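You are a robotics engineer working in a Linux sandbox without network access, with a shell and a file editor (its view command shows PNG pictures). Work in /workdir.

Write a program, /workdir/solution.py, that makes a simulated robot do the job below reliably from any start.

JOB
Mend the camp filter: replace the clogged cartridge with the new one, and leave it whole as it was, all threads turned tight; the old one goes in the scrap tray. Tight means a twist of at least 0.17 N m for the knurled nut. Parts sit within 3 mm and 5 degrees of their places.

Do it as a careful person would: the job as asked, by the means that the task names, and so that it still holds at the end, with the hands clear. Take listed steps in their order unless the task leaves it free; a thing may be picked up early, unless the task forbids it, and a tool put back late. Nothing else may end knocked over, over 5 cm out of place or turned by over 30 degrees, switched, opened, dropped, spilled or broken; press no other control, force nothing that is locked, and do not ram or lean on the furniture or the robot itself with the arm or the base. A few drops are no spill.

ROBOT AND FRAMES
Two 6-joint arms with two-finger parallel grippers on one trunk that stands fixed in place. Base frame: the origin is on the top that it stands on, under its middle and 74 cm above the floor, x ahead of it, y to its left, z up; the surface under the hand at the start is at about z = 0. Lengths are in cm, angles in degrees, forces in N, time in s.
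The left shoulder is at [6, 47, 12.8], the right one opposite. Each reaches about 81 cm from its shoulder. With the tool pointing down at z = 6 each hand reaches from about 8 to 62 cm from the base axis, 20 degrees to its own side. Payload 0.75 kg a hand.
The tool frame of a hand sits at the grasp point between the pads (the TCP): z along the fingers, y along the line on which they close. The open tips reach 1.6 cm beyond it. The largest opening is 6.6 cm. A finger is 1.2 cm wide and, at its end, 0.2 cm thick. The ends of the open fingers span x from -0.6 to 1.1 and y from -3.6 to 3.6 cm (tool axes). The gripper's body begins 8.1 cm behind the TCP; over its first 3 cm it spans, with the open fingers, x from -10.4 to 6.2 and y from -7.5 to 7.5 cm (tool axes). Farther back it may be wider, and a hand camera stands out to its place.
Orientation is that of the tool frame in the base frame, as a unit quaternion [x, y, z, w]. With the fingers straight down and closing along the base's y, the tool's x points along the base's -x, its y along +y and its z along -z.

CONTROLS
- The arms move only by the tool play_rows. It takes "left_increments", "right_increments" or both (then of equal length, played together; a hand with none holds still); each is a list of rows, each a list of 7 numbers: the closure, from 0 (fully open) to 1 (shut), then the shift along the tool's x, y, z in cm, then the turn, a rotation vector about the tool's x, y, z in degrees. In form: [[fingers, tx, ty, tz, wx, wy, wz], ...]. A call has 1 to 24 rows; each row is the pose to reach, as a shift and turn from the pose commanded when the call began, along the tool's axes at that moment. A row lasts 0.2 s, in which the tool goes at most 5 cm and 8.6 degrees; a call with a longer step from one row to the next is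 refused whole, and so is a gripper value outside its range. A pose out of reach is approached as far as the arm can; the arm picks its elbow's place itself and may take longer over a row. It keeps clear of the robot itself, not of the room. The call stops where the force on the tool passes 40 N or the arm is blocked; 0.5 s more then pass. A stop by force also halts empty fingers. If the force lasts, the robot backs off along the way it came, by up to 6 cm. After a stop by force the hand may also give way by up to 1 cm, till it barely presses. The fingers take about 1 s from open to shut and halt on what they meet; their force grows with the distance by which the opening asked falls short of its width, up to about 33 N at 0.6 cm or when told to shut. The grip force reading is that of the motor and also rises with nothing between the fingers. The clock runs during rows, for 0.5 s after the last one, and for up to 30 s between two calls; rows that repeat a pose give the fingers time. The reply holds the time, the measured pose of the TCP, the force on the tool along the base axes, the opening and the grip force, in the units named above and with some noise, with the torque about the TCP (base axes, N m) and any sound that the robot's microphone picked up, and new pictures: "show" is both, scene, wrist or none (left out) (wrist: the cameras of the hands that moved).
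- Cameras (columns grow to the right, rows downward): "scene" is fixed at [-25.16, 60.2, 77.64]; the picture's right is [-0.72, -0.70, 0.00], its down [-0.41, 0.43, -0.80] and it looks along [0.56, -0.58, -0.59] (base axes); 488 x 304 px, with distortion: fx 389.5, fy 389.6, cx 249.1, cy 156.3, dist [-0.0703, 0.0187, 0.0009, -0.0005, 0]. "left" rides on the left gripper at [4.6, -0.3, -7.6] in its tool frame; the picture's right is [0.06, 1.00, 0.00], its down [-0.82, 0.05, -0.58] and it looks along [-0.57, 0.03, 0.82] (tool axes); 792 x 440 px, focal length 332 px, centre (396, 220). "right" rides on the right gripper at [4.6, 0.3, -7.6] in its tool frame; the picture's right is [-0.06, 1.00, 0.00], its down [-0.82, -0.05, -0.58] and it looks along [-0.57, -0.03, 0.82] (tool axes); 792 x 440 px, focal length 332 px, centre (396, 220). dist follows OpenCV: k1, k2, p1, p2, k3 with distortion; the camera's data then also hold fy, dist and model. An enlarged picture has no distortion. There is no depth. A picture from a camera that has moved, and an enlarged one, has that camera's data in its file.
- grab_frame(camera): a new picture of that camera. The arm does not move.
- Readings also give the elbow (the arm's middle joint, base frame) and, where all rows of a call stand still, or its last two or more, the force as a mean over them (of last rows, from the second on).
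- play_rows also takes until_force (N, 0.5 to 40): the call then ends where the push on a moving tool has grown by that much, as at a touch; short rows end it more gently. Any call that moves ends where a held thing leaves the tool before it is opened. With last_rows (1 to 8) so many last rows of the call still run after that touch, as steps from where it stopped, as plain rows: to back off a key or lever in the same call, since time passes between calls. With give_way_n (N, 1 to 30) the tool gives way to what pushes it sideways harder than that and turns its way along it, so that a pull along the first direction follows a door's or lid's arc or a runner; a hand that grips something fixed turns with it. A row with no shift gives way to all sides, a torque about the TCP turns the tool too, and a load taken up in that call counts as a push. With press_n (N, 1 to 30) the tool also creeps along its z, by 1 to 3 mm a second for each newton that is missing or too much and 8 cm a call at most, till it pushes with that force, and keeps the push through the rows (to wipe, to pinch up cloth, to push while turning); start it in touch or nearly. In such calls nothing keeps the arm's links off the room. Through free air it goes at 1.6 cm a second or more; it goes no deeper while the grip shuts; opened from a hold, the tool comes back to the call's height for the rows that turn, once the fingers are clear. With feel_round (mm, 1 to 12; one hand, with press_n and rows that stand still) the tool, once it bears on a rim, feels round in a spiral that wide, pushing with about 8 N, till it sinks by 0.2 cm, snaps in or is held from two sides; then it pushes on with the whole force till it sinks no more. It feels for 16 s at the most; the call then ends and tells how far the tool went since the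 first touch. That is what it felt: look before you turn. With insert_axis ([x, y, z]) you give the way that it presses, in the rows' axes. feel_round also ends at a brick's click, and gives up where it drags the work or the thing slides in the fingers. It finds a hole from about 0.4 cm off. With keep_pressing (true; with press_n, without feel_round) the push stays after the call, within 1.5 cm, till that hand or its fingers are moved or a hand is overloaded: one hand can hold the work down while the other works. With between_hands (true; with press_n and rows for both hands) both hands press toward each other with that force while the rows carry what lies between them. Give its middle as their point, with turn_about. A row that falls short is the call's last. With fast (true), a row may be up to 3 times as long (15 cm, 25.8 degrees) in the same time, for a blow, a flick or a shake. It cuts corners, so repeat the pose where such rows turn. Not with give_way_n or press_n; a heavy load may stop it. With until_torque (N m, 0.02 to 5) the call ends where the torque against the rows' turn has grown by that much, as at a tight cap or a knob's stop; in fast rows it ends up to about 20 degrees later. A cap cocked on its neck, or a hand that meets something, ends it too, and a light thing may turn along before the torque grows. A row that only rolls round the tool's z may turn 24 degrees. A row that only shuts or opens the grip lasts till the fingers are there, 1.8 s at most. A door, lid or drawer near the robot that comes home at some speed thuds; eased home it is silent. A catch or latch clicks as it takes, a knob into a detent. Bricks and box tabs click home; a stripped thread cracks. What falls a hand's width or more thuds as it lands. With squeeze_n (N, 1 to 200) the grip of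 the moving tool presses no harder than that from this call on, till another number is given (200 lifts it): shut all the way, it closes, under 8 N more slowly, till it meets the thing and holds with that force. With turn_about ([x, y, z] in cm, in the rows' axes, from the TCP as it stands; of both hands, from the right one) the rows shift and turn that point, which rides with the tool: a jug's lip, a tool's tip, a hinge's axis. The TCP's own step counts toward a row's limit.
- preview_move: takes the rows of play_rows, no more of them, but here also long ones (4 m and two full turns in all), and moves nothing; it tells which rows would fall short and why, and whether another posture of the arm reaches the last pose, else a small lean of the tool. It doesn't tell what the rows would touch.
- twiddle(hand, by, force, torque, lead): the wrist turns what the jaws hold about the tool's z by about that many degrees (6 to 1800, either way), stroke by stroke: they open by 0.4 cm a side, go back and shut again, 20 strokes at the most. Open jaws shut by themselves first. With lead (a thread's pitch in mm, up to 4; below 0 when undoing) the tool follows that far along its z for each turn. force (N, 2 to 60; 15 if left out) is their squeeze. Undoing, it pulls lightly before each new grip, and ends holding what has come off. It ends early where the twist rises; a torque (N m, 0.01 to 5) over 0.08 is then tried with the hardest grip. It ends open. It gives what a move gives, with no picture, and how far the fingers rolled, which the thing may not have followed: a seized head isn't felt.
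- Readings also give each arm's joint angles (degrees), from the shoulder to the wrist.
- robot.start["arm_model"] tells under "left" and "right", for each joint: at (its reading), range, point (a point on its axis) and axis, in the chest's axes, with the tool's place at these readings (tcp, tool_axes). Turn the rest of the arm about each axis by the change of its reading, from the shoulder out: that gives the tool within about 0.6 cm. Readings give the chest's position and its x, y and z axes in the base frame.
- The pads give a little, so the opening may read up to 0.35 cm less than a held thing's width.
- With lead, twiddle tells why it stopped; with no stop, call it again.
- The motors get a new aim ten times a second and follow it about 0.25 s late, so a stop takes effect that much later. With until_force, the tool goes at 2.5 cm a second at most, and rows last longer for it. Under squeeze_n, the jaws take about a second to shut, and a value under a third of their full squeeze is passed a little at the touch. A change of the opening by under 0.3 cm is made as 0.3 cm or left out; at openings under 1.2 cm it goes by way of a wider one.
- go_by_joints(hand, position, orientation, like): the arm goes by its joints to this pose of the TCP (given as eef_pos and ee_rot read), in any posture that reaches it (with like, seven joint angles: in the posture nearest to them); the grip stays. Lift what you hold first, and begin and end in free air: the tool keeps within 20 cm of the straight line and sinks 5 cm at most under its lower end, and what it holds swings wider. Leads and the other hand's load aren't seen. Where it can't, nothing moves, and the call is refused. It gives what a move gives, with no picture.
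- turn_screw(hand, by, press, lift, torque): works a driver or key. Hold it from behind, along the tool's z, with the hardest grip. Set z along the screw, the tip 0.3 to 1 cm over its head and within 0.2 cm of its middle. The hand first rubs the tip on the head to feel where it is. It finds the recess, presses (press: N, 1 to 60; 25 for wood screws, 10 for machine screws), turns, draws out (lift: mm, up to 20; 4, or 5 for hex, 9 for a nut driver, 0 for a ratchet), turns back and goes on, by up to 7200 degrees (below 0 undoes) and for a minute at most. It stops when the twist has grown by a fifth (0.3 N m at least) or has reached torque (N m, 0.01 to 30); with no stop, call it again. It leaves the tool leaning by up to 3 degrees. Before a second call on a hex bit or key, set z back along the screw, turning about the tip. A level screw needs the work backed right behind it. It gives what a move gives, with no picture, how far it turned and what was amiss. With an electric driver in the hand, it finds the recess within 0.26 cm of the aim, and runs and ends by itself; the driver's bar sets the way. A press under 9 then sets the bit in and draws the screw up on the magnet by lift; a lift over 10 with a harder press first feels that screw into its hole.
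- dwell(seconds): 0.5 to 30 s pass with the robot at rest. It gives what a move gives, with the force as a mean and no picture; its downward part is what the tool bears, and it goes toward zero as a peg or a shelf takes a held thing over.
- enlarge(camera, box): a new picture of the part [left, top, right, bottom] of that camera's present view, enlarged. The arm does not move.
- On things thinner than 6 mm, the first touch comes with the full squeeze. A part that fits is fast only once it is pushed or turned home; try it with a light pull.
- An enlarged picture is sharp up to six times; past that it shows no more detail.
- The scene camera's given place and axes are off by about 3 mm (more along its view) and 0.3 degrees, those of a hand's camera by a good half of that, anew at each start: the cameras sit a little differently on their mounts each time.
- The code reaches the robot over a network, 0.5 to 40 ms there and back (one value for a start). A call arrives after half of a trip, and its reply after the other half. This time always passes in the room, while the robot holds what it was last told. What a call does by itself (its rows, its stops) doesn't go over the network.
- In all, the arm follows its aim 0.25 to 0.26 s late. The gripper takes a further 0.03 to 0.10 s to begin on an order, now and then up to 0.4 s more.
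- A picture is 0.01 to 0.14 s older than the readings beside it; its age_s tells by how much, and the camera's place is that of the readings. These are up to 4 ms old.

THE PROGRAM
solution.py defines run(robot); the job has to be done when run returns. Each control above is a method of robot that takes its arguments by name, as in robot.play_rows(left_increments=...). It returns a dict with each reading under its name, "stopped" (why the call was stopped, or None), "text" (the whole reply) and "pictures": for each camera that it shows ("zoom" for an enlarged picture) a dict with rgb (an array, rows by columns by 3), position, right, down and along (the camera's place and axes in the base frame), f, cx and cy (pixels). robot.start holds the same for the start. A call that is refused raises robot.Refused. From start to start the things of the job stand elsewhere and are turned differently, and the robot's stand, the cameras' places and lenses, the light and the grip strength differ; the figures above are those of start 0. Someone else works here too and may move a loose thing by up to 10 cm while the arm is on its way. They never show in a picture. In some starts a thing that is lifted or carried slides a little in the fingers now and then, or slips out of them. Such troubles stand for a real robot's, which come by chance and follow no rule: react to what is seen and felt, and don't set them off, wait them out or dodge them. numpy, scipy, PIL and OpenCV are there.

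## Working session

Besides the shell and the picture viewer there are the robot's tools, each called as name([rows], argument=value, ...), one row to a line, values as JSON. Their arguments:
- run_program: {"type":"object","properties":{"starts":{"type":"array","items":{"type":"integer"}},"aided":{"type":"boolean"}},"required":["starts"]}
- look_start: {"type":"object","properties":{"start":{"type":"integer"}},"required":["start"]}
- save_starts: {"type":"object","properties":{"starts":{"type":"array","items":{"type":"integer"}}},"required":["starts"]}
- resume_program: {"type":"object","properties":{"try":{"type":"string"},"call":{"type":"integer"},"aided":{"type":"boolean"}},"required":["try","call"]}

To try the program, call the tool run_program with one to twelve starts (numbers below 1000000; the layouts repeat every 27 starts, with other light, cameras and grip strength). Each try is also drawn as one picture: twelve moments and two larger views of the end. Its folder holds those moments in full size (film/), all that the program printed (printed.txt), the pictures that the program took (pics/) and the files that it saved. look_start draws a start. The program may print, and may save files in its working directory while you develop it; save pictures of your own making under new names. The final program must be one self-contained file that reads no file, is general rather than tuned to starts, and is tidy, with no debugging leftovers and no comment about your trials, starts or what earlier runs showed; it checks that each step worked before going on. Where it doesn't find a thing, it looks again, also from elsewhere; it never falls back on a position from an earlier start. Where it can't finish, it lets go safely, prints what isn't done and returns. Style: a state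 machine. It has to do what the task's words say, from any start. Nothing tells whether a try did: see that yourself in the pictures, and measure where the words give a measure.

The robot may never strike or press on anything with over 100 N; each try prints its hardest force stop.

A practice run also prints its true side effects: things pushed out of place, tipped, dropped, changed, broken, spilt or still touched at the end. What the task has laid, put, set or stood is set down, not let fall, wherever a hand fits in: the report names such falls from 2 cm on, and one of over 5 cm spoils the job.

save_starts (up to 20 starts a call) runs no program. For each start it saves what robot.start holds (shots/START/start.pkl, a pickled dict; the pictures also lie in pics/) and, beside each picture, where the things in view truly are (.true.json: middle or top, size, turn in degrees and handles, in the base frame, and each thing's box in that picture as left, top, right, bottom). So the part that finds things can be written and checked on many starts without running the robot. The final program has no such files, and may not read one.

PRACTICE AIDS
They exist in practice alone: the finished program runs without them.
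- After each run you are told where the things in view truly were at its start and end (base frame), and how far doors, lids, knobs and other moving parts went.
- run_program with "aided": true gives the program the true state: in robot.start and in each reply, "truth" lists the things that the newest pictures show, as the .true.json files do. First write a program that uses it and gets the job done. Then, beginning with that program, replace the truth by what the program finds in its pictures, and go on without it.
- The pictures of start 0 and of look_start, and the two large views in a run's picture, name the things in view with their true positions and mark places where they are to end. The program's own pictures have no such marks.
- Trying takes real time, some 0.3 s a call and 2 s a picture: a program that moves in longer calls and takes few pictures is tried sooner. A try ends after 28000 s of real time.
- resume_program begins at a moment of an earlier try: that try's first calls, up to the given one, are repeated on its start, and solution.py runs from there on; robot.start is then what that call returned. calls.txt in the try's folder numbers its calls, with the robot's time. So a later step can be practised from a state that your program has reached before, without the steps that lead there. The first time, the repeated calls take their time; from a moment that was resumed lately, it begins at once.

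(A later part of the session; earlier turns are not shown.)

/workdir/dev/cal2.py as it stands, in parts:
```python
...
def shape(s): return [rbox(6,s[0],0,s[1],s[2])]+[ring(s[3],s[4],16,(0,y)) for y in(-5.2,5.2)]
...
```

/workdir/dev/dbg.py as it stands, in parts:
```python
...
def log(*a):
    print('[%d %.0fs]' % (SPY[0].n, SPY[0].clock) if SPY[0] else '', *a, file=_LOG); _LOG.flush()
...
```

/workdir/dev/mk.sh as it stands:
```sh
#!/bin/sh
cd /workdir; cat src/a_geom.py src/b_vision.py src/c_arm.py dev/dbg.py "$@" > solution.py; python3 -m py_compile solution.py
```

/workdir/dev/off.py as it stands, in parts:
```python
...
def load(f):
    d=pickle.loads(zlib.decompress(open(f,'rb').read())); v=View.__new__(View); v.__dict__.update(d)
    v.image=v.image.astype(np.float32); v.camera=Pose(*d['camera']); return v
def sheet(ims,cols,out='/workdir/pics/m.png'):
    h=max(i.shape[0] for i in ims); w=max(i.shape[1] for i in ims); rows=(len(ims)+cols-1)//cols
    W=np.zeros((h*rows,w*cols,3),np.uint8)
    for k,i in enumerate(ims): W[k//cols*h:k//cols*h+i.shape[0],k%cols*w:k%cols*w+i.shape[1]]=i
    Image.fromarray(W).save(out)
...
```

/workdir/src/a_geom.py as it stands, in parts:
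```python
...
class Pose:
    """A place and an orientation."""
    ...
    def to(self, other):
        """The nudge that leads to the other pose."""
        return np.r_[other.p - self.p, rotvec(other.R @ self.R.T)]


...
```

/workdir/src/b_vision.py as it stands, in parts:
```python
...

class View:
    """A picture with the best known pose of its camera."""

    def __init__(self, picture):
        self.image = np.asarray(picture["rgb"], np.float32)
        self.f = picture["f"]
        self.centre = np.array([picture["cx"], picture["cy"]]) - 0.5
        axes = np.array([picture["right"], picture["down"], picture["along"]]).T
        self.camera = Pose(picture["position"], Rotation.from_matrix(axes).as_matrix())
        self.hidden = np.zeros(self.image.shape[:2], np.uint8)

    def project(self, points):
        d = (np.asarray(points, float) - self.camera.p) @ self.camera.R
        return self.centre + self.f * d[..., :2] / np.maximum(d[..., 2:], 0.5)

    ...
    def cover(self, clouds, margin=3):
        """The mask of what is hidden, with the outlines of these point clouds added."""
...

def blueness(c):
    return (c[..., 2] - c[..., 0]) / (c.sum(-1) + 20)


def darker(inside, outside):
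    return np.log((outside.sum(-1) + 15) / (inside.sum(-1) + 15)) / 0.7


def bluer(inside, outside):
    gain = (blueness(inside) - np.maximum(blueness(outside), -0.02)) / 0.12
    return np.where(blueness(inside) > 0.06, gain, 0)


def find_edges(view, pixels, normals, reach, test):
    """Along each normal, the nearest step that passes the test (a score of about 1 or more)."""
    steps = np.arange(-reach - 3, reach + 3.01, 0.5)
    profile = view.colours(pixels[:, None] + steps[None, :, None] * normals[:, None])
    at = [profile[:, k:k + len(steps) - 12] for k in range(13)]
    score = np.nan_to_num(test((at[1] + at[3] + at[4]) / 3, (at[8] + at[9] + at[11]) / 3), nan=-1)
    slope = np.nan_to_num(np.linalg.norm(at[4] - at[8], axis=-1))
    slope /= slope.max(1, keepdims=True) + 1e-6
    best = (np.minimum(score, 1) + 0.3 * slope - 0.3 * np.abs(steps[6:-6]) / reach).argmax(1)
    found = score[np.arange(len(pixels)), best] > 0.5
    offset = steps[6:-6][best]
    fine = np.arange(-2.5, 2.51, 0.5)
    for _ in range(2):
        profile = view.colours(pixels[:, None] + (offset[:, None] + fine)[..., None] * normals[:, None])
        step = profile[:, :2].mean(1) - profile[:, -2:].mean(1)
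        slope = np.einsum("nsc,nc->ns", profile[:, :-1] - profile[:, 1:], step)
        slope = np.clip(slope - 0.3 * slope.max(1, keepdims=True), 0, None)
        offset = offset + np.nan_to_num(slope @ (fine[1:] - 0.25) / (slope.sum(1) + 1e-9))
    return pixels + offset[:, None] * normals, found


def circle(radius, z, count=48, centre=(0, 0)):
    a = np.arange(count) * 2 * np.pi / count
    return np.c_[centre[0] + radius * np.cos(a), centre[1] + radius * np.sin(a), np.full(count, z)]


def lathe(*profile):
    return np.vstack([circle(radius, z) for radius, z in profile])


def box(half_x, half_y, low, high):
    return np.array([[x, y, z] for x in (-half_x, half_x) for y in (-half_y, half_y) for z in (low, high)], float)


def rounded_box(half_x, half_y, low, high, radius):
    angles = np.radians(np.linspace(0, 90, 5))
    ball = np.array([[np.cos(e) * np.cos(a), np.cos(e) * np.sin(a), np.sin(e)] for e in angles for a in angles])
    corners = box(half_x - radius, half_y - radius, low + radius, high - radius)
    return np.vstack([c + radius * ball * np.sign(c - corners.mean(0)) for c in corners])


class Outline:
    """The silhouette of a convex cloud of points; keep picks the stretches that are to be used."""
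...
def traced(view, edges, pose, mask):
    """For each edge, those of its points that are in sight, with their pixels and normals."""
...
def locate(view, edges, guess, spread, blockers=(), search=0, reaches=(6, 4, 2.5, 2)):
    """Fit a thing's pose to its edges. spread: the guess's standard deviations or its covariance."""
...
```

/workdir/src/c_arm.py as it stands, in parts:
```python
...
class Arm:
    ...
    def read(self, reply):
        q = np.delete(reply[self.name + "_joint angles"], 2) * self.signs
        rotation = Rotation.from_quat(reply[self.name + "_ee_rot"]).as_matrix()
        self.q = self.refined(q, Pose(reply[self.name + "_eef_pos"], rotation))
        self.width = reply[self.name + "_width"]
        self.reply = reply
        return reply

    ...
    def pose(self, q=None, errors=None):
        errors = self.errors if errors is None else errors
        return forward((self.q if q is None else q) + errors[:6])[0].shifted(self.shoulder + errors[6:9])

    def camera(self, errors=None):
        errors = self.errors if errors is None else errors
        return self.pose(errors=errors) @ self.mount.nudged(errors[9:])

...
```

```bash
cd /workdir; cat dev/e10.py dev/e11.py dev/off.py dev/sh.py dev/mont.py
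```

```text
def run(robot):
    robot,C,F,arms=setup(robot); a=arms['right']
    l=Arm(robot,'left'); l.errors[:6]=[-0.86,0.4,-0.6,3.24,1.11,2.39]; l.take_command()
    for side,spot in ((-1,[16,-22,0]),(1,[16,-26,0])):
        a.look(); N=flat(sorted(t[0] for t in [(x[0][1::-1],) for x in tru('knurled nut') if x[0][2]>10])[-1 if side>0 else 0][::-1]); az=a.bearing(N); R=pointing_down(az)
        a.move(Pose(N+[0,0,23],R)); a.grip(3.6); H=N+[0,0,19.62]; Hs=[]
        a.move(Pose(H+[0,0,.4],R),speed=.5); roll(a,-120)
        for k in range(4):
            Hs.append(hole(a,H)); roll(a,90)if k<3 else None
        bias=a.pose().R.T@(Hs[-1]-np.mean(Hs,0)); log('bias',bias); R=R@about_z(150)
        for k in range(9):
            H=hole(a,H)-a.pose().R@bias; settle(a,Pose(H+[0,0,.3],R),2); a.grip(0,20)
            if k==8: roll(a,-150); break
            roll(a,-300); H[2]=min(H[2]+.083,20.22); a.grip(3.6); roll(a,300)
        a.move(a.pose().raised(3),speed=.4); a.move(Pose(np.add(spot,[0,0,23]),pointing_down(60)))
        a.move(Pose(np.add(spot,[0,0,3]),pointing_down(60))); a.move(Pose(np.add(spot,[0,0,1.85]),pointing_down(60)),speed=.3); a.grip(3.6)
        a.move(a.pose().raised(22)); a.move(Pose(C+[-4,-6,26],pointing_down(60)))
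    a.look(); log(a.errors.tolist(),tru('knurled nut'),tru('filter base'))
    a.grip(6.6); a.take_command()
ERR={'right':[-0.943,0.686,-1.026,-0.734,2.44,0.597,0.062,0.052,0.057,-0.185,0.111,0.048,0.106,0.335,0.174],'left':[-0.86,0.4,-0.6,3.24,1.11,2.39]+[0]*9}
def run(robot):
    robot,arms=resume(robot,8,ERR,('right','left')); a=arms['right']; l=arms['left']; l.take_command()
    C=np.array([31.92,-10,0])
    l.move(Pose([18,30,36],pointing_down(-60,20))); l.move(Pose([16,16,30],pointing_down(-85,55)))
    def survey(tag,z,zoom=3):
        a.move(Pose(C+[-4,-8,25],pointing_down(60,5))); keep(a.look(C+[0,0,z],zoom),tag)
        a.move(Pose(C+[-14,-8,max(z+5,14)],pointing_down(30,30))); keep(a.look(C+[0,0,z],zoom),tag)
        a.move(Pose(C+[-9,-8,24],pointing_down(60,5)))
    def take(name,tip,opening,lift,spot,foot,yaw=60,force=12,lean=0,show=70):
        G=Pose(C+[0,0,tip+1.58],pointing_down(yaw,lean)); G=G.shifted(-G.R[:,0]*.25)
        a.move(Pose(flat(G.p)+[0,0,24],G.R)); a.grip(opening); a.move(G.raised(2)); a.move(G,speed=.5); settle(a,G); keep(a.look(),name+'_pre')
        a.grip(0,force); st(a,name); keep(a.look(),name+'_grip')
        a.move(G.raised(2),speed=.3); st(a,'lifted'); a.move(G.raised(lift)); keep(a.look(),name+'_up'); log(robot.truth)
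        if show:
            a.move(Pose([22,-22,26],pointing_down(yaw,lean))); a.move(Pose([20,-16,28],pointing_down(95,show)))
            keep(l.look(a.pose()([0,0,1.58+tip-foot]),5),name+'_under'); a.move(Pose([22,-22,26],pointing_down(yaw,lean)))
        P=Pose(np.add(spot,[0,0,G.p[2]-foot]),G.R)
        a.move(Pose(flat(P.p)+[0,0,max(24,P.p[2]+10)],P.R)); a.move(P.raised(1.5)); a.move(P.raised(-.1),speed=.3); a.grip(opening); a.move(P.raised(4)); keep(a.look(P.p*[1,1,0]+[0,0,tip-foot],2.5),name+'_parked'); a.move(Pose(flat(P.p)+[0,0,24],P.R))
    survey('yoke',17.5,2)
    take('yoke',17.2,4.5,4,[11,-24,0],17,yaw=90)
    survey('dome',16)
    take('dome',15.9,4.5,13.5,[46,-42,0],3,lean=10,show=0,force=20)
    survey('stack',12,2)
    take('strainer',14.2,6.2,7,[24,-22,0],14)
    survey('block',14)
    take('block',12.8,6.2,8,[22,-34,0],11.6)
    survey('ring',11.5)
    take('ring',10.95,5.6,10,[28,-38,0],10.8,force=6)
    survey('cartridge',11)
    take('cartridge',9.7,6,16,[36,-34,0],3.8)
    survey('boss',4)
    a.move(Pose(C+[-1,-2,14],pointing_down(60))); keep(a.look(C+[0,0,4],2.5),'boss')
    a.move(Pose(C+[-1,-2,24],pointing_down(60))); a.take_command(); log(robot.truth)
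import pickle,zlib,glob,sys,os
import numpy as np
for f in sorted(glob.glob('/workdir/src/[a-b]_*.py')): exec(open(f).read())
np.set_printoptions(precision=2, suppress=True, linewidth=220)
from PIL import Image
def load(f):
    d=pickle.loads(zlib.decompress(open(f,'rb').read())); v=View.__new__(View); v.__dict__.update(d)
    v.image=v.image.astype(np.float32); v.camera=Pose(*d['camera']); return v
def sheet(ims,cols,out='/workdir/pics/m.png'):
    h=max(i.shape[0] for i in ims); w=max(i.shape[1] for i in ims); rows=(len(ims)+cols-1)//cols
    W=np.zeros((h*rows,w*cols,3),np.uint8)
    for k,i in enumerate(ims): W[k//cols*h:k//cols*h+i.shape[0],k%cols*w:k%cols*w+i.shape[1]]=i
    Image.fromarray(W).save(out)
def ortho(v,origin,ex,ey,xr,yr,px=25,gamma=1.0,grid=1):
    xs=np.arange(xr[0],xr[1],1/px); ys=np.arange(yr[1],yr[0],-1/px)
    P=origin+xs[None,:,None]*ex+ys[:,None,None]*ey
    im=np.nan_to_num(v.colours(v.project(P))); im=(255*(im/255)**gamma).astype(np.uint8).copy()
    ov=im.copy()
    for x in np.arange(np.ceil(xr[0]),xr[1],grid):
        c=int(round((x-xr[0])*px)); cv2.line(ov,(c,0),(c,len(ys)),(255,0,0) if x%5==0 else (255,255,0),1)
    for y in np.arange(np.ceil(yr[0]),yr[1],grid):
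        c=int(round((yr[1]-y)*px)); cv2.line(ov,(0,c),(len(xs),c),(255,0,0) if y%5==0 else (255,255,0),1)
    return cv2.addWeighted(im,.7,ov,.3,0)
exec(open('/workdir/dev/off.py').read())
# usage: sh.py cols scale gamma files...
cols,scale,gamma=int(sys.argv[1]),float(sys.argv[2]),float(sys.argv[3]); ims=[]
for f in sys.argv[4:]:
    v=load(f); im=(255*(v.image/255)**gamma).astype(np.uint8)
    im=cv2.resize(im,None,fx=scale,fy=scale,interpolation=cv2.INTER_AREA if scale<1 else cv2.INTER_CUBIC)
    cv2.putText(im,os.path.basename(f)[1:-4],(4,14),0,.45,(255,0,255),1); ims.append(im)
sheet(ims,cols)
import sys
from PIL import Image, ImageDraw
def mont(files,out,cols=3,scale=1.0):
    ims=[Image.open(f).convert('RGB') for f in files]
    ims=[m.resize((int(m.width*scale),int(m.height*scale)),Image.LANCZOS) for m in ims]
    w=max(m.width for m in ims);h=max(m.height for m in ims)
    rows=(len(ims)+cols-1)//cols
    W=Image.new('RGB',(w*cols,h*rows))
    for i,m in enumerate(ims):
        ImageDraw.Draw(m).text((3,3),files[i].split('/')[-1],fill=(255,0,255))
        W.paste(m,((i%cols)*w,(i//cols)*h))
    W.save(out)
if __name__=='__main__':
    mont(sys.argv[4:],sys.argv[1],int(sys.argv[2]),float(sys.argv[3]))
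```

View /workdir/start0/pics/000_scene.png

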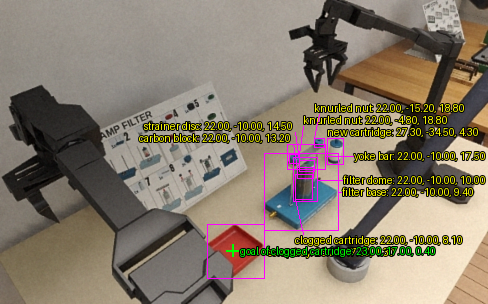

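```bash
cd /workdir; ls runs/017_start8 | head -80; python3 dev/sh.py 3 0.6 1 $(ls runs/017_start8/v*.pkl | grep -E "_(yoke|dome|stack|strainer_parked|block|ring|cartridge|boss|dome_parked|yoke_parked|block_parked|ring_parked|cartridge_parked).pkl" | head -21); cat shots/0/pics/000_scene.true.json | head -c 3000
```

```text
calls.txt
film
film.png
log.txt
pics
printed.txt
solution.py
v0005_yoke.pkl
v0007_yoke.pkl
v0016_yoke_pre.pkl
v0018_yoke_grip.pkl
v0021_yoke_up.pkl
v0024_yoke_under.pkl
v0031_yoke_parked.pkl
v0034_dome.pkl
v0036_dome.pkl
v0045_dome_pre.pkl
v0047_dome_grip.pkl
v0050_dome_up.pkl
v0056_dome_parked.pkl
v0059_stack.pkl
v0061_stack.pkl
v0070_strainer_pre.pkl
v0072_strainer_grip.pkl
v0075_strainer_up.pkl
v0078_strainer_under.pkl
v0085_strainer_parked.pkl
v0088_block.pkl
v0090_block.pkl
v0099_block_pre.pkl
v0101_block_grip.pkl
v0104_block_up.pkl
v0107_block_under.pkl
v0114_block_parked.pkl
v0117_ring.pkl
v0119_ring.pkl
v0128_ring_pre.pkl
v0130_ring_grip.pkl
v0133_ring_up.pkl
v0136_ring_under.pkl
v0143_ring_parked.pkl
v0146_cartridge.pkl
v0148_cartridge.pkl
v0157_cartridge_pre.pkl
v0159_cartridge_grip.pkl
v0162_cartridge_up.pkl
v0165_cartridge_under.pkl
v0172_cartridge_parked.pkl
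v0175_boss.pkl
v0177_boss.pkl
{"time_s": 0.0, "things": [{"name": "new cartridge", "centre": [27.3, -34.5, 4.3], "size": [4.2, 4.2, 8.6], "yaw": -44.0, "tilt": 0, "foot_top_z": [0.0, 8.6], "box": [327, 138, 343, 164]}, {"name": "carbon block", "centre": [22.0, -10.0, 13.2], "size": [4.4, 4.4, 3.2], "yaw": -90.0, "tilt": 0, "foot_top_z": [11.6, 14.8], "box": [297, 167, 313, 178]}, {"name": "strainer disc", "centre": [22.0, -10.0, 14.5], "size": [4.4, 4.4, 1.0], "yaw": -90.0, "tilt": 0, "foot_top_z": [14.0, 15.0], "box": [299, 160, 314, 171]}, {"name": "filter dome", "centre": [22.0, -10.0, 10.0], "size": [5.9, 5.9, 14.0], "yaw": -90.0, "tilt": 0, "foot_top_z": [3.0, 17.0], "box": [293, 157, 317, 201]}, {"name": "yoke bar", "centre": [22.0, -10.0, 17.5], "size": [13.2, 2.6, 1.0], "yaw": -90.0, "tilt": 0, "foot_top_z": [17.0, 18.0], "box": [287, 144, 325, 169]}, {"name": "knurled nut", "centre": [22.0, -4.8, 18.8], "size": [2.4, 2.4, 1.7], "yaw": -90.0, "tilt": 0, "foot_top_z": [18.0, 19.7], "box": [289, 154, 299, 163]}, {"name": "knurled nut", "centre": [22.0, -15.2, 18.8], "size": [2.4, 2.4, 1.7], "yaw": -90.0, "tilt": 0, "foot_top_z": [18.0, 19.7], "box": [314, 138, 324, 147]}, {"name": "clogged cartridge", "centre": [22.0, -10.0, 8.1], "size": [4.2, 4.2, 8.6], "yaw": -90.0, "tilt": 0, "foot_top_z": [3.8, 12.4], "box": [295, 174, 312, 199]}, {"name": "scrap", "top": [23.0, 17.0, 0.4], "size": [12.4, 10.4], "yaw": -90.0}, {"name": "filter base", "centre": [22.0, -10.0, 9.4], "size": [23.2, 12.0, 18.7], "yaw": -90.0, "tilt": 0, "foot_top_z": [0.0, 18.7], "box": [264, 153, 338, 230]}, {"name": "scrap tray", "centre": [23.0, 17.0, 1.3], "size": [13.0, 11.0, 2.5], "yaw": -90.0, "tilt": 0, "foot_top_z": [0.0, 2.5], "box": [207, 224, 264, 278]}]}
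```

View /workdir/pics/m.png

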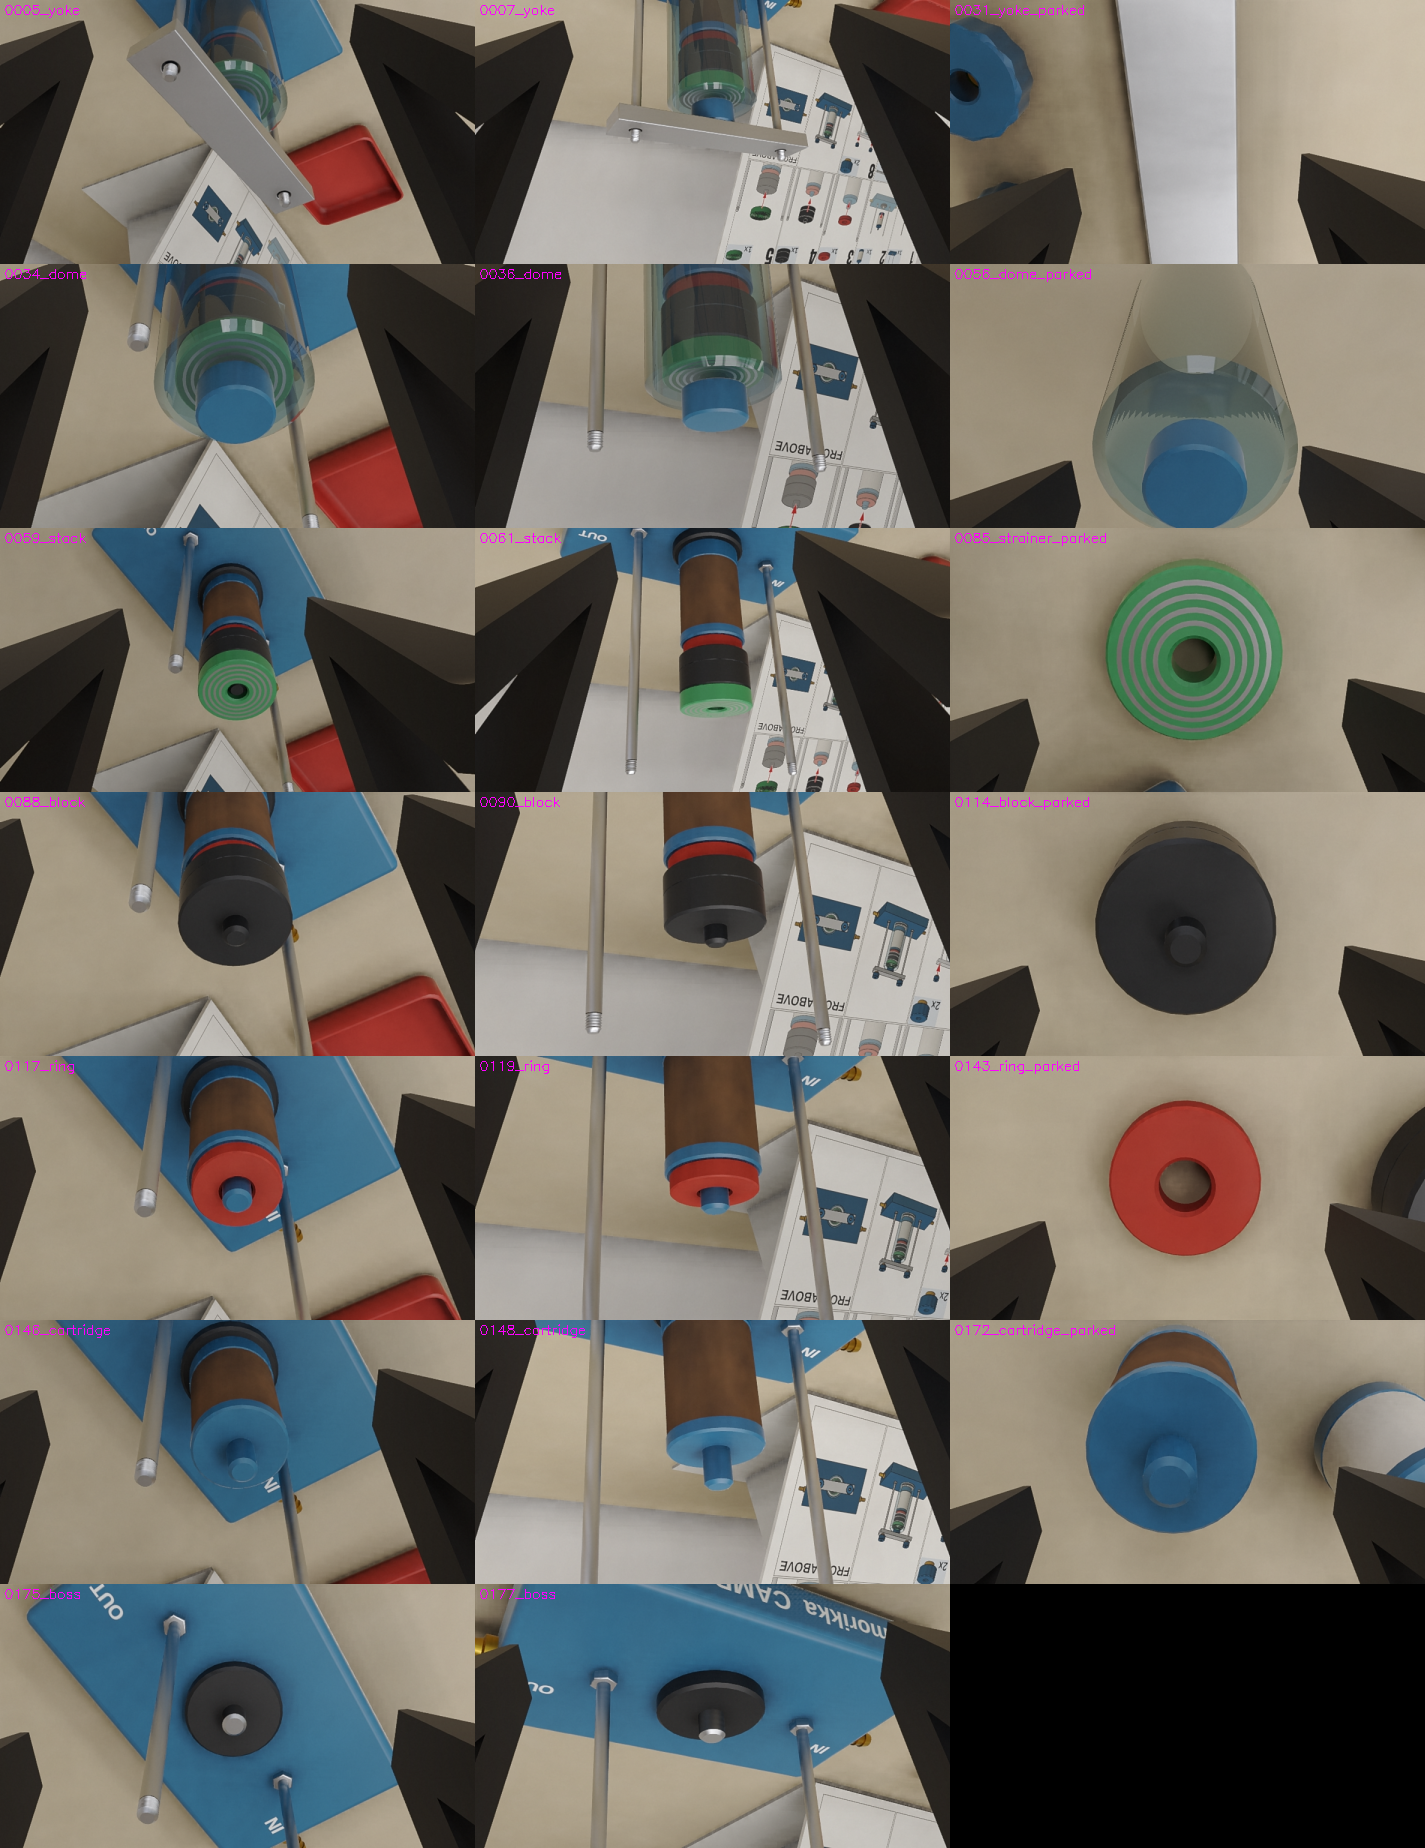

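```bash
cd /workdir; ls pics | head -80; ls runs; ls runs/001*/pics | head -40
```

```text
m.png
m1.png
003_start8
004_start8
005_start34
005_start7
005_start8
006_start21
006_start4
007_start21
008_start8
009_start8
010_start8
011_start8
012_start8
013_start8
014_start8
015_start8
016_start8
017_start8ls: cannot access 'runs/001*/pics': No such file or directory
```

```bash
cd /workdir; python3 - <<'E'
import json,glob,collections
S=collections.defaultdict(set)
for f in glob.glob('shots/*/pics/*.true.json'):
    for t in json.load(open(f))['things']:
        S[t['name']].add((tuple(t.get('foot_top_z',())),tuple(t['size']),t['yaw'] if 'new' not in t['name'] else 0))
for k,v in S.items(): print(k,v)
E
python3 dev/sh.py 3 0.6 1 $(ls runs/017_start8/v*.pkl | grep -E "_(pre|grip|up).pkl")
```

```text
new cartridge {((0.0, 8.6), (4.2, 4.2, 8.6), 0)}
carbon block {((11.6, 14.8), (4.4, 4.4, 3.2), -90.0)}
strainer disc {((14.0, 15.0), (4.4, 4.4, 1.0), -90.0)}
filter dome {((3.0, 17.0), (5.9, 5.9, 14.0), -90.0)}
yoke bar {((17.0, 18.0), (13.2, 2.6, 1.0), -90.0)}
knurled nut {((18.0, 19.7), (2.4, 2.4, 1.7), -90.0)}
clogged cartridge {((3.8, 12.4), (4.2, 4.2, 8.6), -90.0)}
scrap {((), (12.4, 10.4), -90.0)}
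filter base {((0.0, 18.7), (23.2, 12.0, 18.7), -90.0)}
scrap tray {((0.0, 2.5), (13.0, 11.0, 2.5), -90.0)}
filter leaflet {((0.0, 26.5), (42.0, 19.3, 26.5), -84.0), ((0.0, 26.5), (42.0, 19.3, 26.5), -94.0), ((0.0, 26.5), (42.0, 19.3, 26.5), -81.0), ((0.0, 26.5), (42.0, 19.3, 26.5), -85.0), ((0.0, 26.5), (42.0, 19.3, 26.5), -95.0), ((0.0, 26.5), (42.0, 19.3, 26.5), -72.0), ((0.0, 26.5), (42.0, 19.3, 26.5), -76.0), ((0.0, 26.5), (42.0, 19.3, 26.5), -89.0), ((0.0, 26.5), (42.0, 19.3, 26.5), -83.0), ((0.0, 26.5), (42.0, 19.3, 26.5), -86.0), ((0.0, 26.5), (42.0, 19.3, 26.5), -96.0), ((0.0, 26.5), (42.0, 19.3, 26.5), -106.0), ((0.0, 26.5), (42.0, 19.3, 26.5), -93.0), ((0.0, 26.5), (42.0, 19.3, 26.5), -87.0), ((0.0, 26.5), (42.0, 19.3, 26.5), -103.0), ((0.0, 26.5), (42.0, 19.3, 26.5), -74.0)}
seal ring {((10.8, 11.6), (3.8, 3.8, 0.8), -90.0)}
```

View /workdir/pics/m.png

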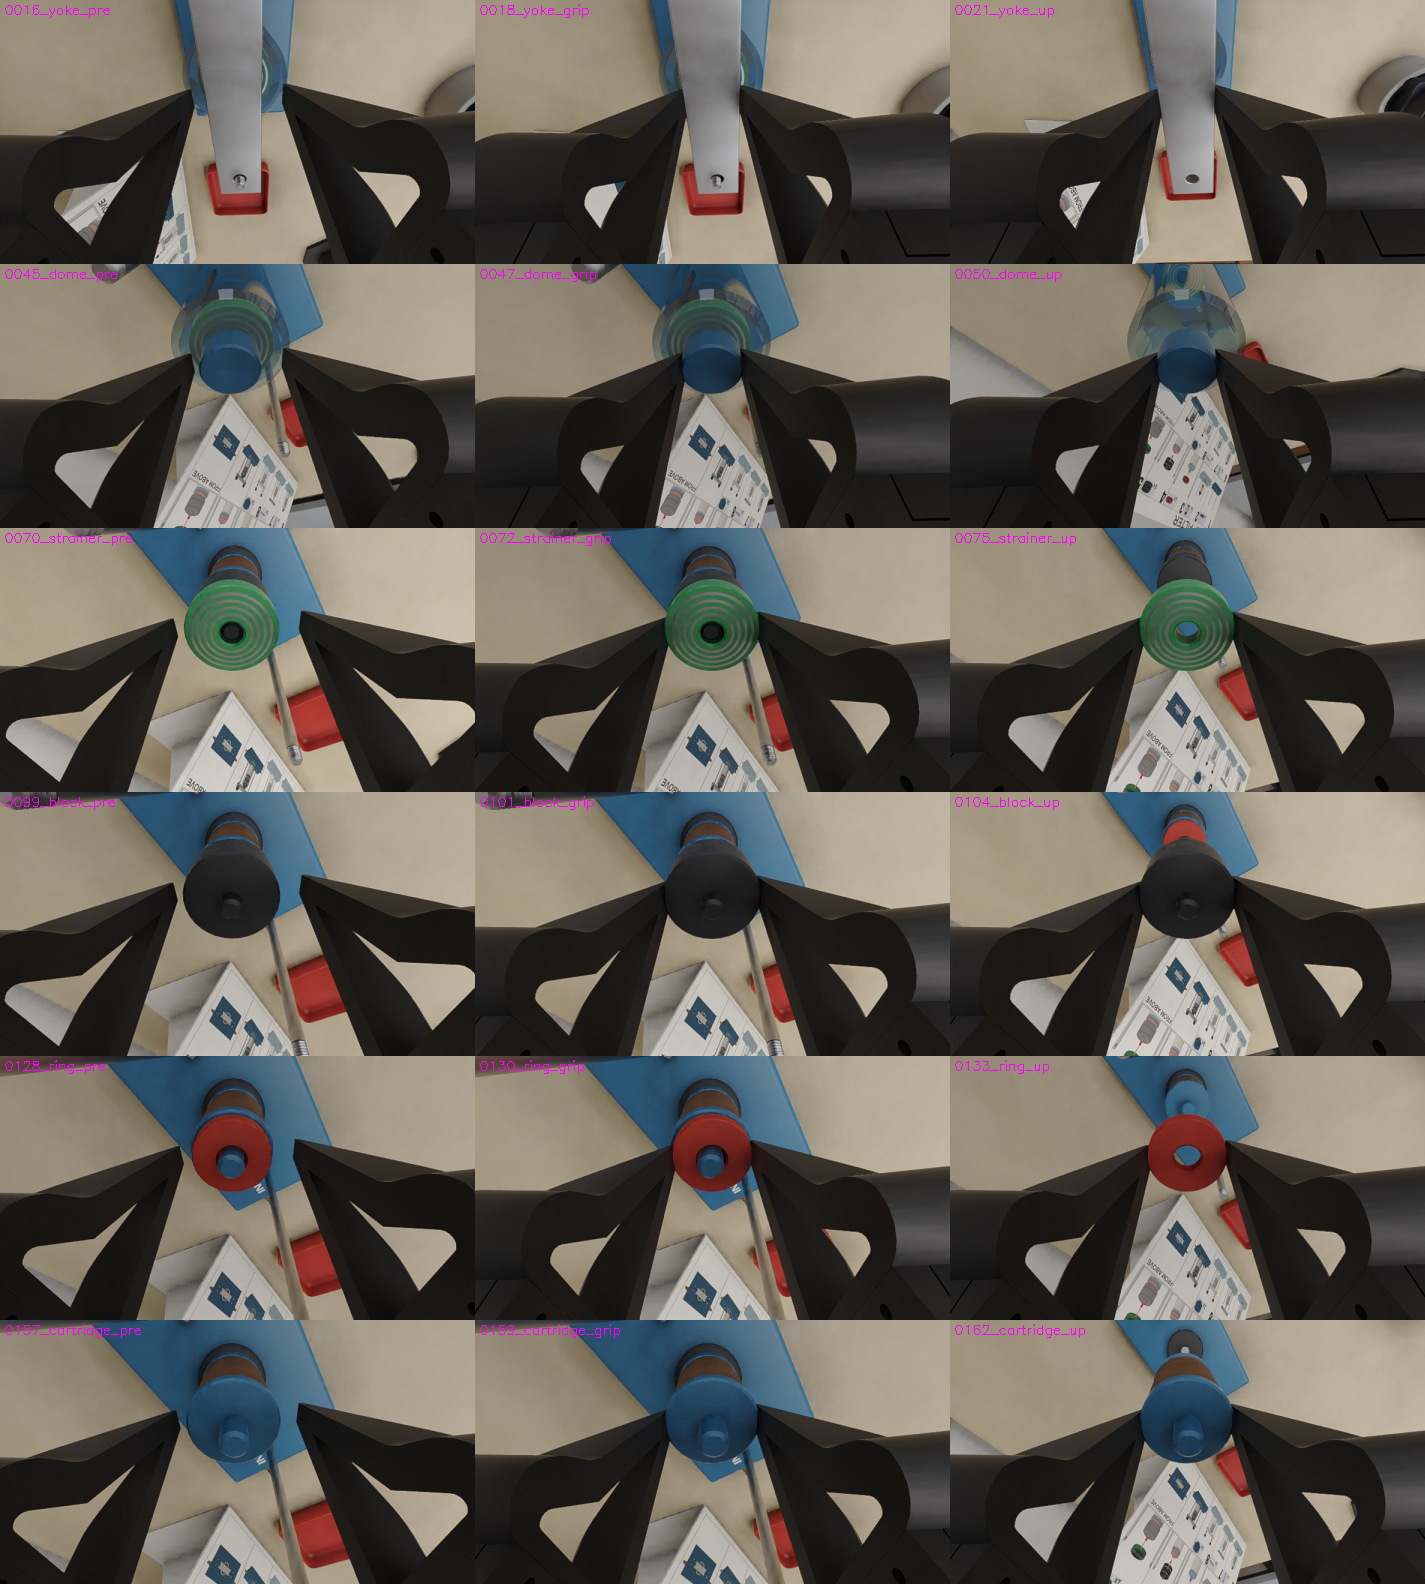

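```bash
cd /workdir; cp -r src src_old; python3 - <<'E'
import re
s=open('src/b_vision.py').read()
old=s[s.index('def blueness(c):'):s.index('def find_edges')]
new='''def blueness(c):
    return (c[..., 2] - c[..., 0]) / (c.sum(-1) + 20)


def redness(c):
    return (c[..., 0] - c[..., 1]) / (c.sum(-1) + 20)


def greenness(c):
    return (c[..., 1] - np.maximum(c[..., 0], c[..., 2])) / (c.sum(-1) + 20)


def tint(c):
    return (c.max(-1) - c.min(-1)) / (c.sum(-1) + 20)


def is_blue(c):
    return blueness(c) > 0.1


def is_red(c):
    return redness(c) > 0.24


def is_green(c):
    return greenness(c) > 0.06


def is_grey(c):
    return (tint(c) < 0.035) & (c.sum(-1) > 0.4 * TABLE_COLOUR.sum())


def is_dark(c):
    return (tint(c) < 0.08) & (c.sum(-1) < 0.42 * TABLE_COLOUR.sum())


def is_table(c):
    hue = (np.abs(blueness(c) - blueness(TABLE_COLOUR)) < 0.03) & (np.abs(redness(c) - redness(TABLE_COLOUR)) < 0.02)
    return hue & (c.sum(-1) > 0.55 * TABLE_COLOUR.sum())


# Edge tests: how well the colours on the two sides of an edge suit it; 1 or more is a clear edge.

def darker(inside, outside):
    return np.log((outside.sum(-1) + 15) / (inside.sum(-1) + 15)) / 0.7


def dimmer(inside, outside):
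    return 8 * darker(inside, outside)


def blacker(inside, outside):
    return np.where(is_dark(inside), darker(inside, outside), 0)


def bluer(inside, outside):
    gain = (blueness(inside) - np.maximum(blueness(outside), -0.02)) / 0.12
    return np.where(blueness(inside) > 0.06, gain, 0)


def redder(inside, outside):
    return np.where(redness(inside) > 0.18, (redness(inside) - redness(outside)) / 0.16, 0)


def greener(inside, outside):
    return (greenness(inside) - np.maximum(greenness(outside), -0.01)) / 0.08


def greyer(inside, outside):
    return np.where(inside.sum(-1) > 0.3 * TABLE_COLOUR.sum(), (np.minimum(tint(outside), 0.08) - tint(inside)) / 0.04, 0)


def differs(inside, outside):
    return np.abs(np.log((inside + 8) / (outside + 8))).max(-1) / 0.15


def reverse(test):
    return lambda inside, outside: test(outside, inside)


'''
s=s.replace(old,new)
s=s.replace('''class View:
    """A picture with the best known pose of its camera."""

    def __init__(self, picture):
        self.image = np.asarray(picture["rgb"], np.float32)
''','''TABLE_COLOUR = np.array([180.0, 165.0, 138.0])


def table_gain(pictures):
    """The factors that give the table, which fills most of these pictures, its standard colour."""
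    colours = np.vstack([np.asarray(p["rgb"], float)[::4, ::4].reshape(-1, 3) for p in pictures])
    colours = colours[colours.sum(1) > 0.6 * np.percentile(colours.sum(1), 90)]
    hues = np.c_[blueness(colours), redness(colours)]
    usual = np.median(hues[hues[:, 0] < np.percentile(hues[:, 0], 70)], axis=0)
    return TABLE_COLOUR / np.median(colours[np.abs(hues - usual).max(1) < 0.015], axis=0)


class View:
    """A picture with the best known pose of its camera."""

    def __init__(self, picture, gain=1.0):
        self.image = (np.asarray(picture["rgb"]) * gain).astype(np.float32)
''')
open('src/b_vision.py','w').write(s)
E
cat > src/b2_models.py <<'E'
# ---------------------------------------------------------------- the things, each with its origin under its middle

ROD_OFFSET, ROD_TOP, BASE_TOP = 5.2, 18.7, 2.85
NUT_HOLE = 1.62


class Kind:
    """The shape and looks of a part, and how it is gripped.

    tips: how high above its underside the fingertips hold it; lean: the hand's lean then.
    patch: the colour, height and area of what shows from above.
    """

    def __init__(self, body, edges, patch, width, tips, squeeze, lean=0.0, round_=True):
        self.body, self.edges, self.patch, self.round = body, edges, patch, round_
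        self.width, self.tips, self.squeeze, self.lean = width, tips, squeeze, lean
        self.height, self.radius = body[:, 2].max(), np.hypot(body[:, 0], body[:, 1]).max()


def disc(radius, low, high, bevel=0.1):
    return lathe((radius - bevel, low), (radius, low + bevel), (radius, high - bevel), (radius - bevel, high))


def facing(points, eye):
    """Which points of a round part lie on the side that is turned to the eye."""
    return points[:, :2] @ eye[:2] > (points[:, :2] ** 2).sum(1)


def cartridge(body_test):
    cap = Outline(disc(2.1, 6.3, 7.0), bluer, step=3)
    foot = Outline(disc(2.1, 0, 0.7), bluer, facing, step=3)
    band = Outline(circle(2.07, 0.7), reverse(bluer), facing, step=3)
    side = Outline(lathe((2.05, 0.7), (2.05, 6.3)), body_test, lambda p, eye: np.abs(p[:, 2] - 3.3) < 2.2)
    body = np.vstack([disc(2.1, 0, 7.0), circle(0.6, 8.6)])
    return Kind(body, [cap, foot, band, side], (is_blue, 7.0, 14), width=4.2, tips=5.7, squeeze=14)


NUT = Kind(np.vstack([disc(1.2, 0.5, 1.7), circle(0.65, 0)]),
           [Outline(disc(1.16, 0.55, 1.7, 0.06), bluer, step=3), Outline(circle(0.33, NUT_HOLE), darker, step=1.5)],
           (is_blue, 1.5, 4.5), width=2.35, tips=0.35, squeeze=20)
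YOKE = Kind(box(1.3, 6.6, 0, 1), [Outline(box(1.26, 6.56, 1, 1), greyer, step=3)],
            (is_grey, 1.0, 34), width=2.6, tips=0.25, squeeze=16, round_=False)
DOME = Kind(np.vstack([disc(2.95, 0, 12.6), circle(1.4, 14)]),
            [Outline(disc(1.4, 12.6, 14), bluer, step=3), Outline(disc(2.95, 0, 12.6, 0.05), dimmer)],
            (is_blue, 13.6, 7), width=2.8, tips=12.9, squeeze=24, lean=10)
STRAINER = Kind(disc(2.2, 0, 1), [Outline(disc(2.2, 0, 1), greener, step=3)],
                (is_green, 0.9, 15), width=4.4, tips=0.3, squeeze=12)
BLOCK = Kind(np.vstack([disc(2.2, 0, 2.4), circle(0.5, 3.2)]), [Outline(disc(2.2, 0, 2.4), blacker, step=3)],
             (is_dark, 2.0, 16), width=4.4, tips=1.0, squeeze=14)
RING = Kind(disc(1.9, 0, 0.8), [Outline(disc(1.9, 0, 0.8), redder, step=3)],
            (is_red, 0.7, 11), width=3.8, tips=0.2, squeeze=7)
OLD_CARTRIDGE, NEW_CARTRIDGE = cartridge(differs), cartridge(differs)

BASE = rounded_box(6, 9.52, 0, BASE_TOP, 0.56)
BASE_EDGES = [Outline(BASE, bluer, lambda points, eye: points[:, 2] > 1.4, step=2)]
RODS = [lathe((0.3, 3.5), (0.3, ROD_TOP)) + [0, y, 0] for y in (-ROD_OFFSET, ROD_OFFSET)]
ROD_EDGES = [Outline(rod, differs, lambda points, eye: np.abs(points[:, 2] - 12) < 6.2) for rod in RODS]
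E
cat >> dev/off.py <<'E'
def draw(v,edges,pose,s=None,blockers=()):
    im=np.clip(v.image,0,255).astype(np.uint8).copy(); k=2
    im=cv2.resize(im,None,fx=k,fy=k,interpolation=cv2.INTER_CUBIC)
    for e,P,px,n in traced(v,edges,pose,v.cover(blockers)):
        for p in px: cv2.circle(im,tuple(np.round((p+.5)*k-.5).astype(int)),0,(255,255,0),-1)
    if s is not None:
        for p in s.pixels: cv2.circle(im,tuple(np.round((p+.5)*k-.5).astype(int)),1,(255,0,255),-1)
    return im
def crop(im,v,P,m=25,size=420):
    px=v.project(P)*2; lo=np.maximum(px.min(0)-m,0).astype(int); hi=np.minimum(px.max(0)+m,im.shape[1::-1]).astype(int)
    c=im[lo[1]:hi[1],lo[0]:hi[0]]; s=size/max(c.shape[:2]); return cv2.resize(c,None,fx=s,fy=s,interpolation=cv2.INTER_AREA)
E
sed -i "s#src/\[a-b\]_\*.py#src/[a-b]*_*.py#; s#sorted(glob.glob('/workdir/src/\[a-b\]\*_\*.py'))#['/workdir/src/a_geom.py','/workdir/src/b_vision.py','/workdir/src/b2_models.py']#" dev/off.py; head -3 dev/off.py
cat > dev/t4.py <<'E'
exec(open('/workdir/dev/off.py').read())
D='/workdir/runs/017_start8/'; C=np.array([31.92,-10,0])
V={os.path.basename(f)[6:-4]:f for f in sorted(glob.glob(D+'v*.pkl'))}
g=table_gain([{'rgb':load(V[k]).image} for k in ('yoke_pre','dome_pre','ring_pre')]); print(g)
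ims=[]
for name,kind,z,lift,spot in (('yoke',YOKE,17,4,[11,-24,0]),('dome',DOME,3,13.5,[46,-42,0]),('strainer',STRAINER,14,7,[24,-22,0]),('block',BLOCK,11.6,8,[22,-34,0]),('ring',RING,10.8,10,[28,-38,0]),('cartridge',OLD_CARTRIDGE,3.8,16,[36,-34,0])):
    for tag,p in (('pre',C+[0,0,z]),('up',C+[0,0,z+lift]),('parked',np.array(spot))):
        v=load(V[name+'_'+tag]); v.image=(v.image*g).astype(np.float32)
        s=locate(v,kind.edges,Pose(p),[.5,.5,.3,3,3,.01 if kind.round else 3],search=12*v.f/332)
        print(name,tag,Pose(p).to(s.pose),s.matched,round(s.share,2))
        ims.append(crop(draw(v,kind.edges,s.pose,s),v,s.pose(kind.body),size=330))
sheet(ims,6)
E
python3 dev/t4.py
```

```text
import pickle,zlib,glob,sys,os
import numpy as np
for f in ['/workdir/src/a_geom.py','/workdir/src/b_vision.py','/workdir/src/b2_models.py']: exec(open(f).read())
[1.15 1.14 1.11]
yoke pre [ 0.1  -0.29  0.   -0.33  0.11  0.14] 206 0.87
yoke up [-0.01 -0.41 -0.18 -0.15  0.1   0.16] 190 0.98Traceback (most recent call last):
  File "/workdir/dev/t4.py", line 9, in <module>
    s=locate(v,kind.edges,Pose(p),[.5,.5,.3,3,3,.01 if kind.round else 3],search=12*v.f/332)
  File "<string>", line 256, in locate
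  File "<string>", line 243, in best_shift
  File "<string>", line 230, in traced
  File "<string>", line 200, in trace
IndexError: index 4 is out of bounds for axis 0 with size 4
```

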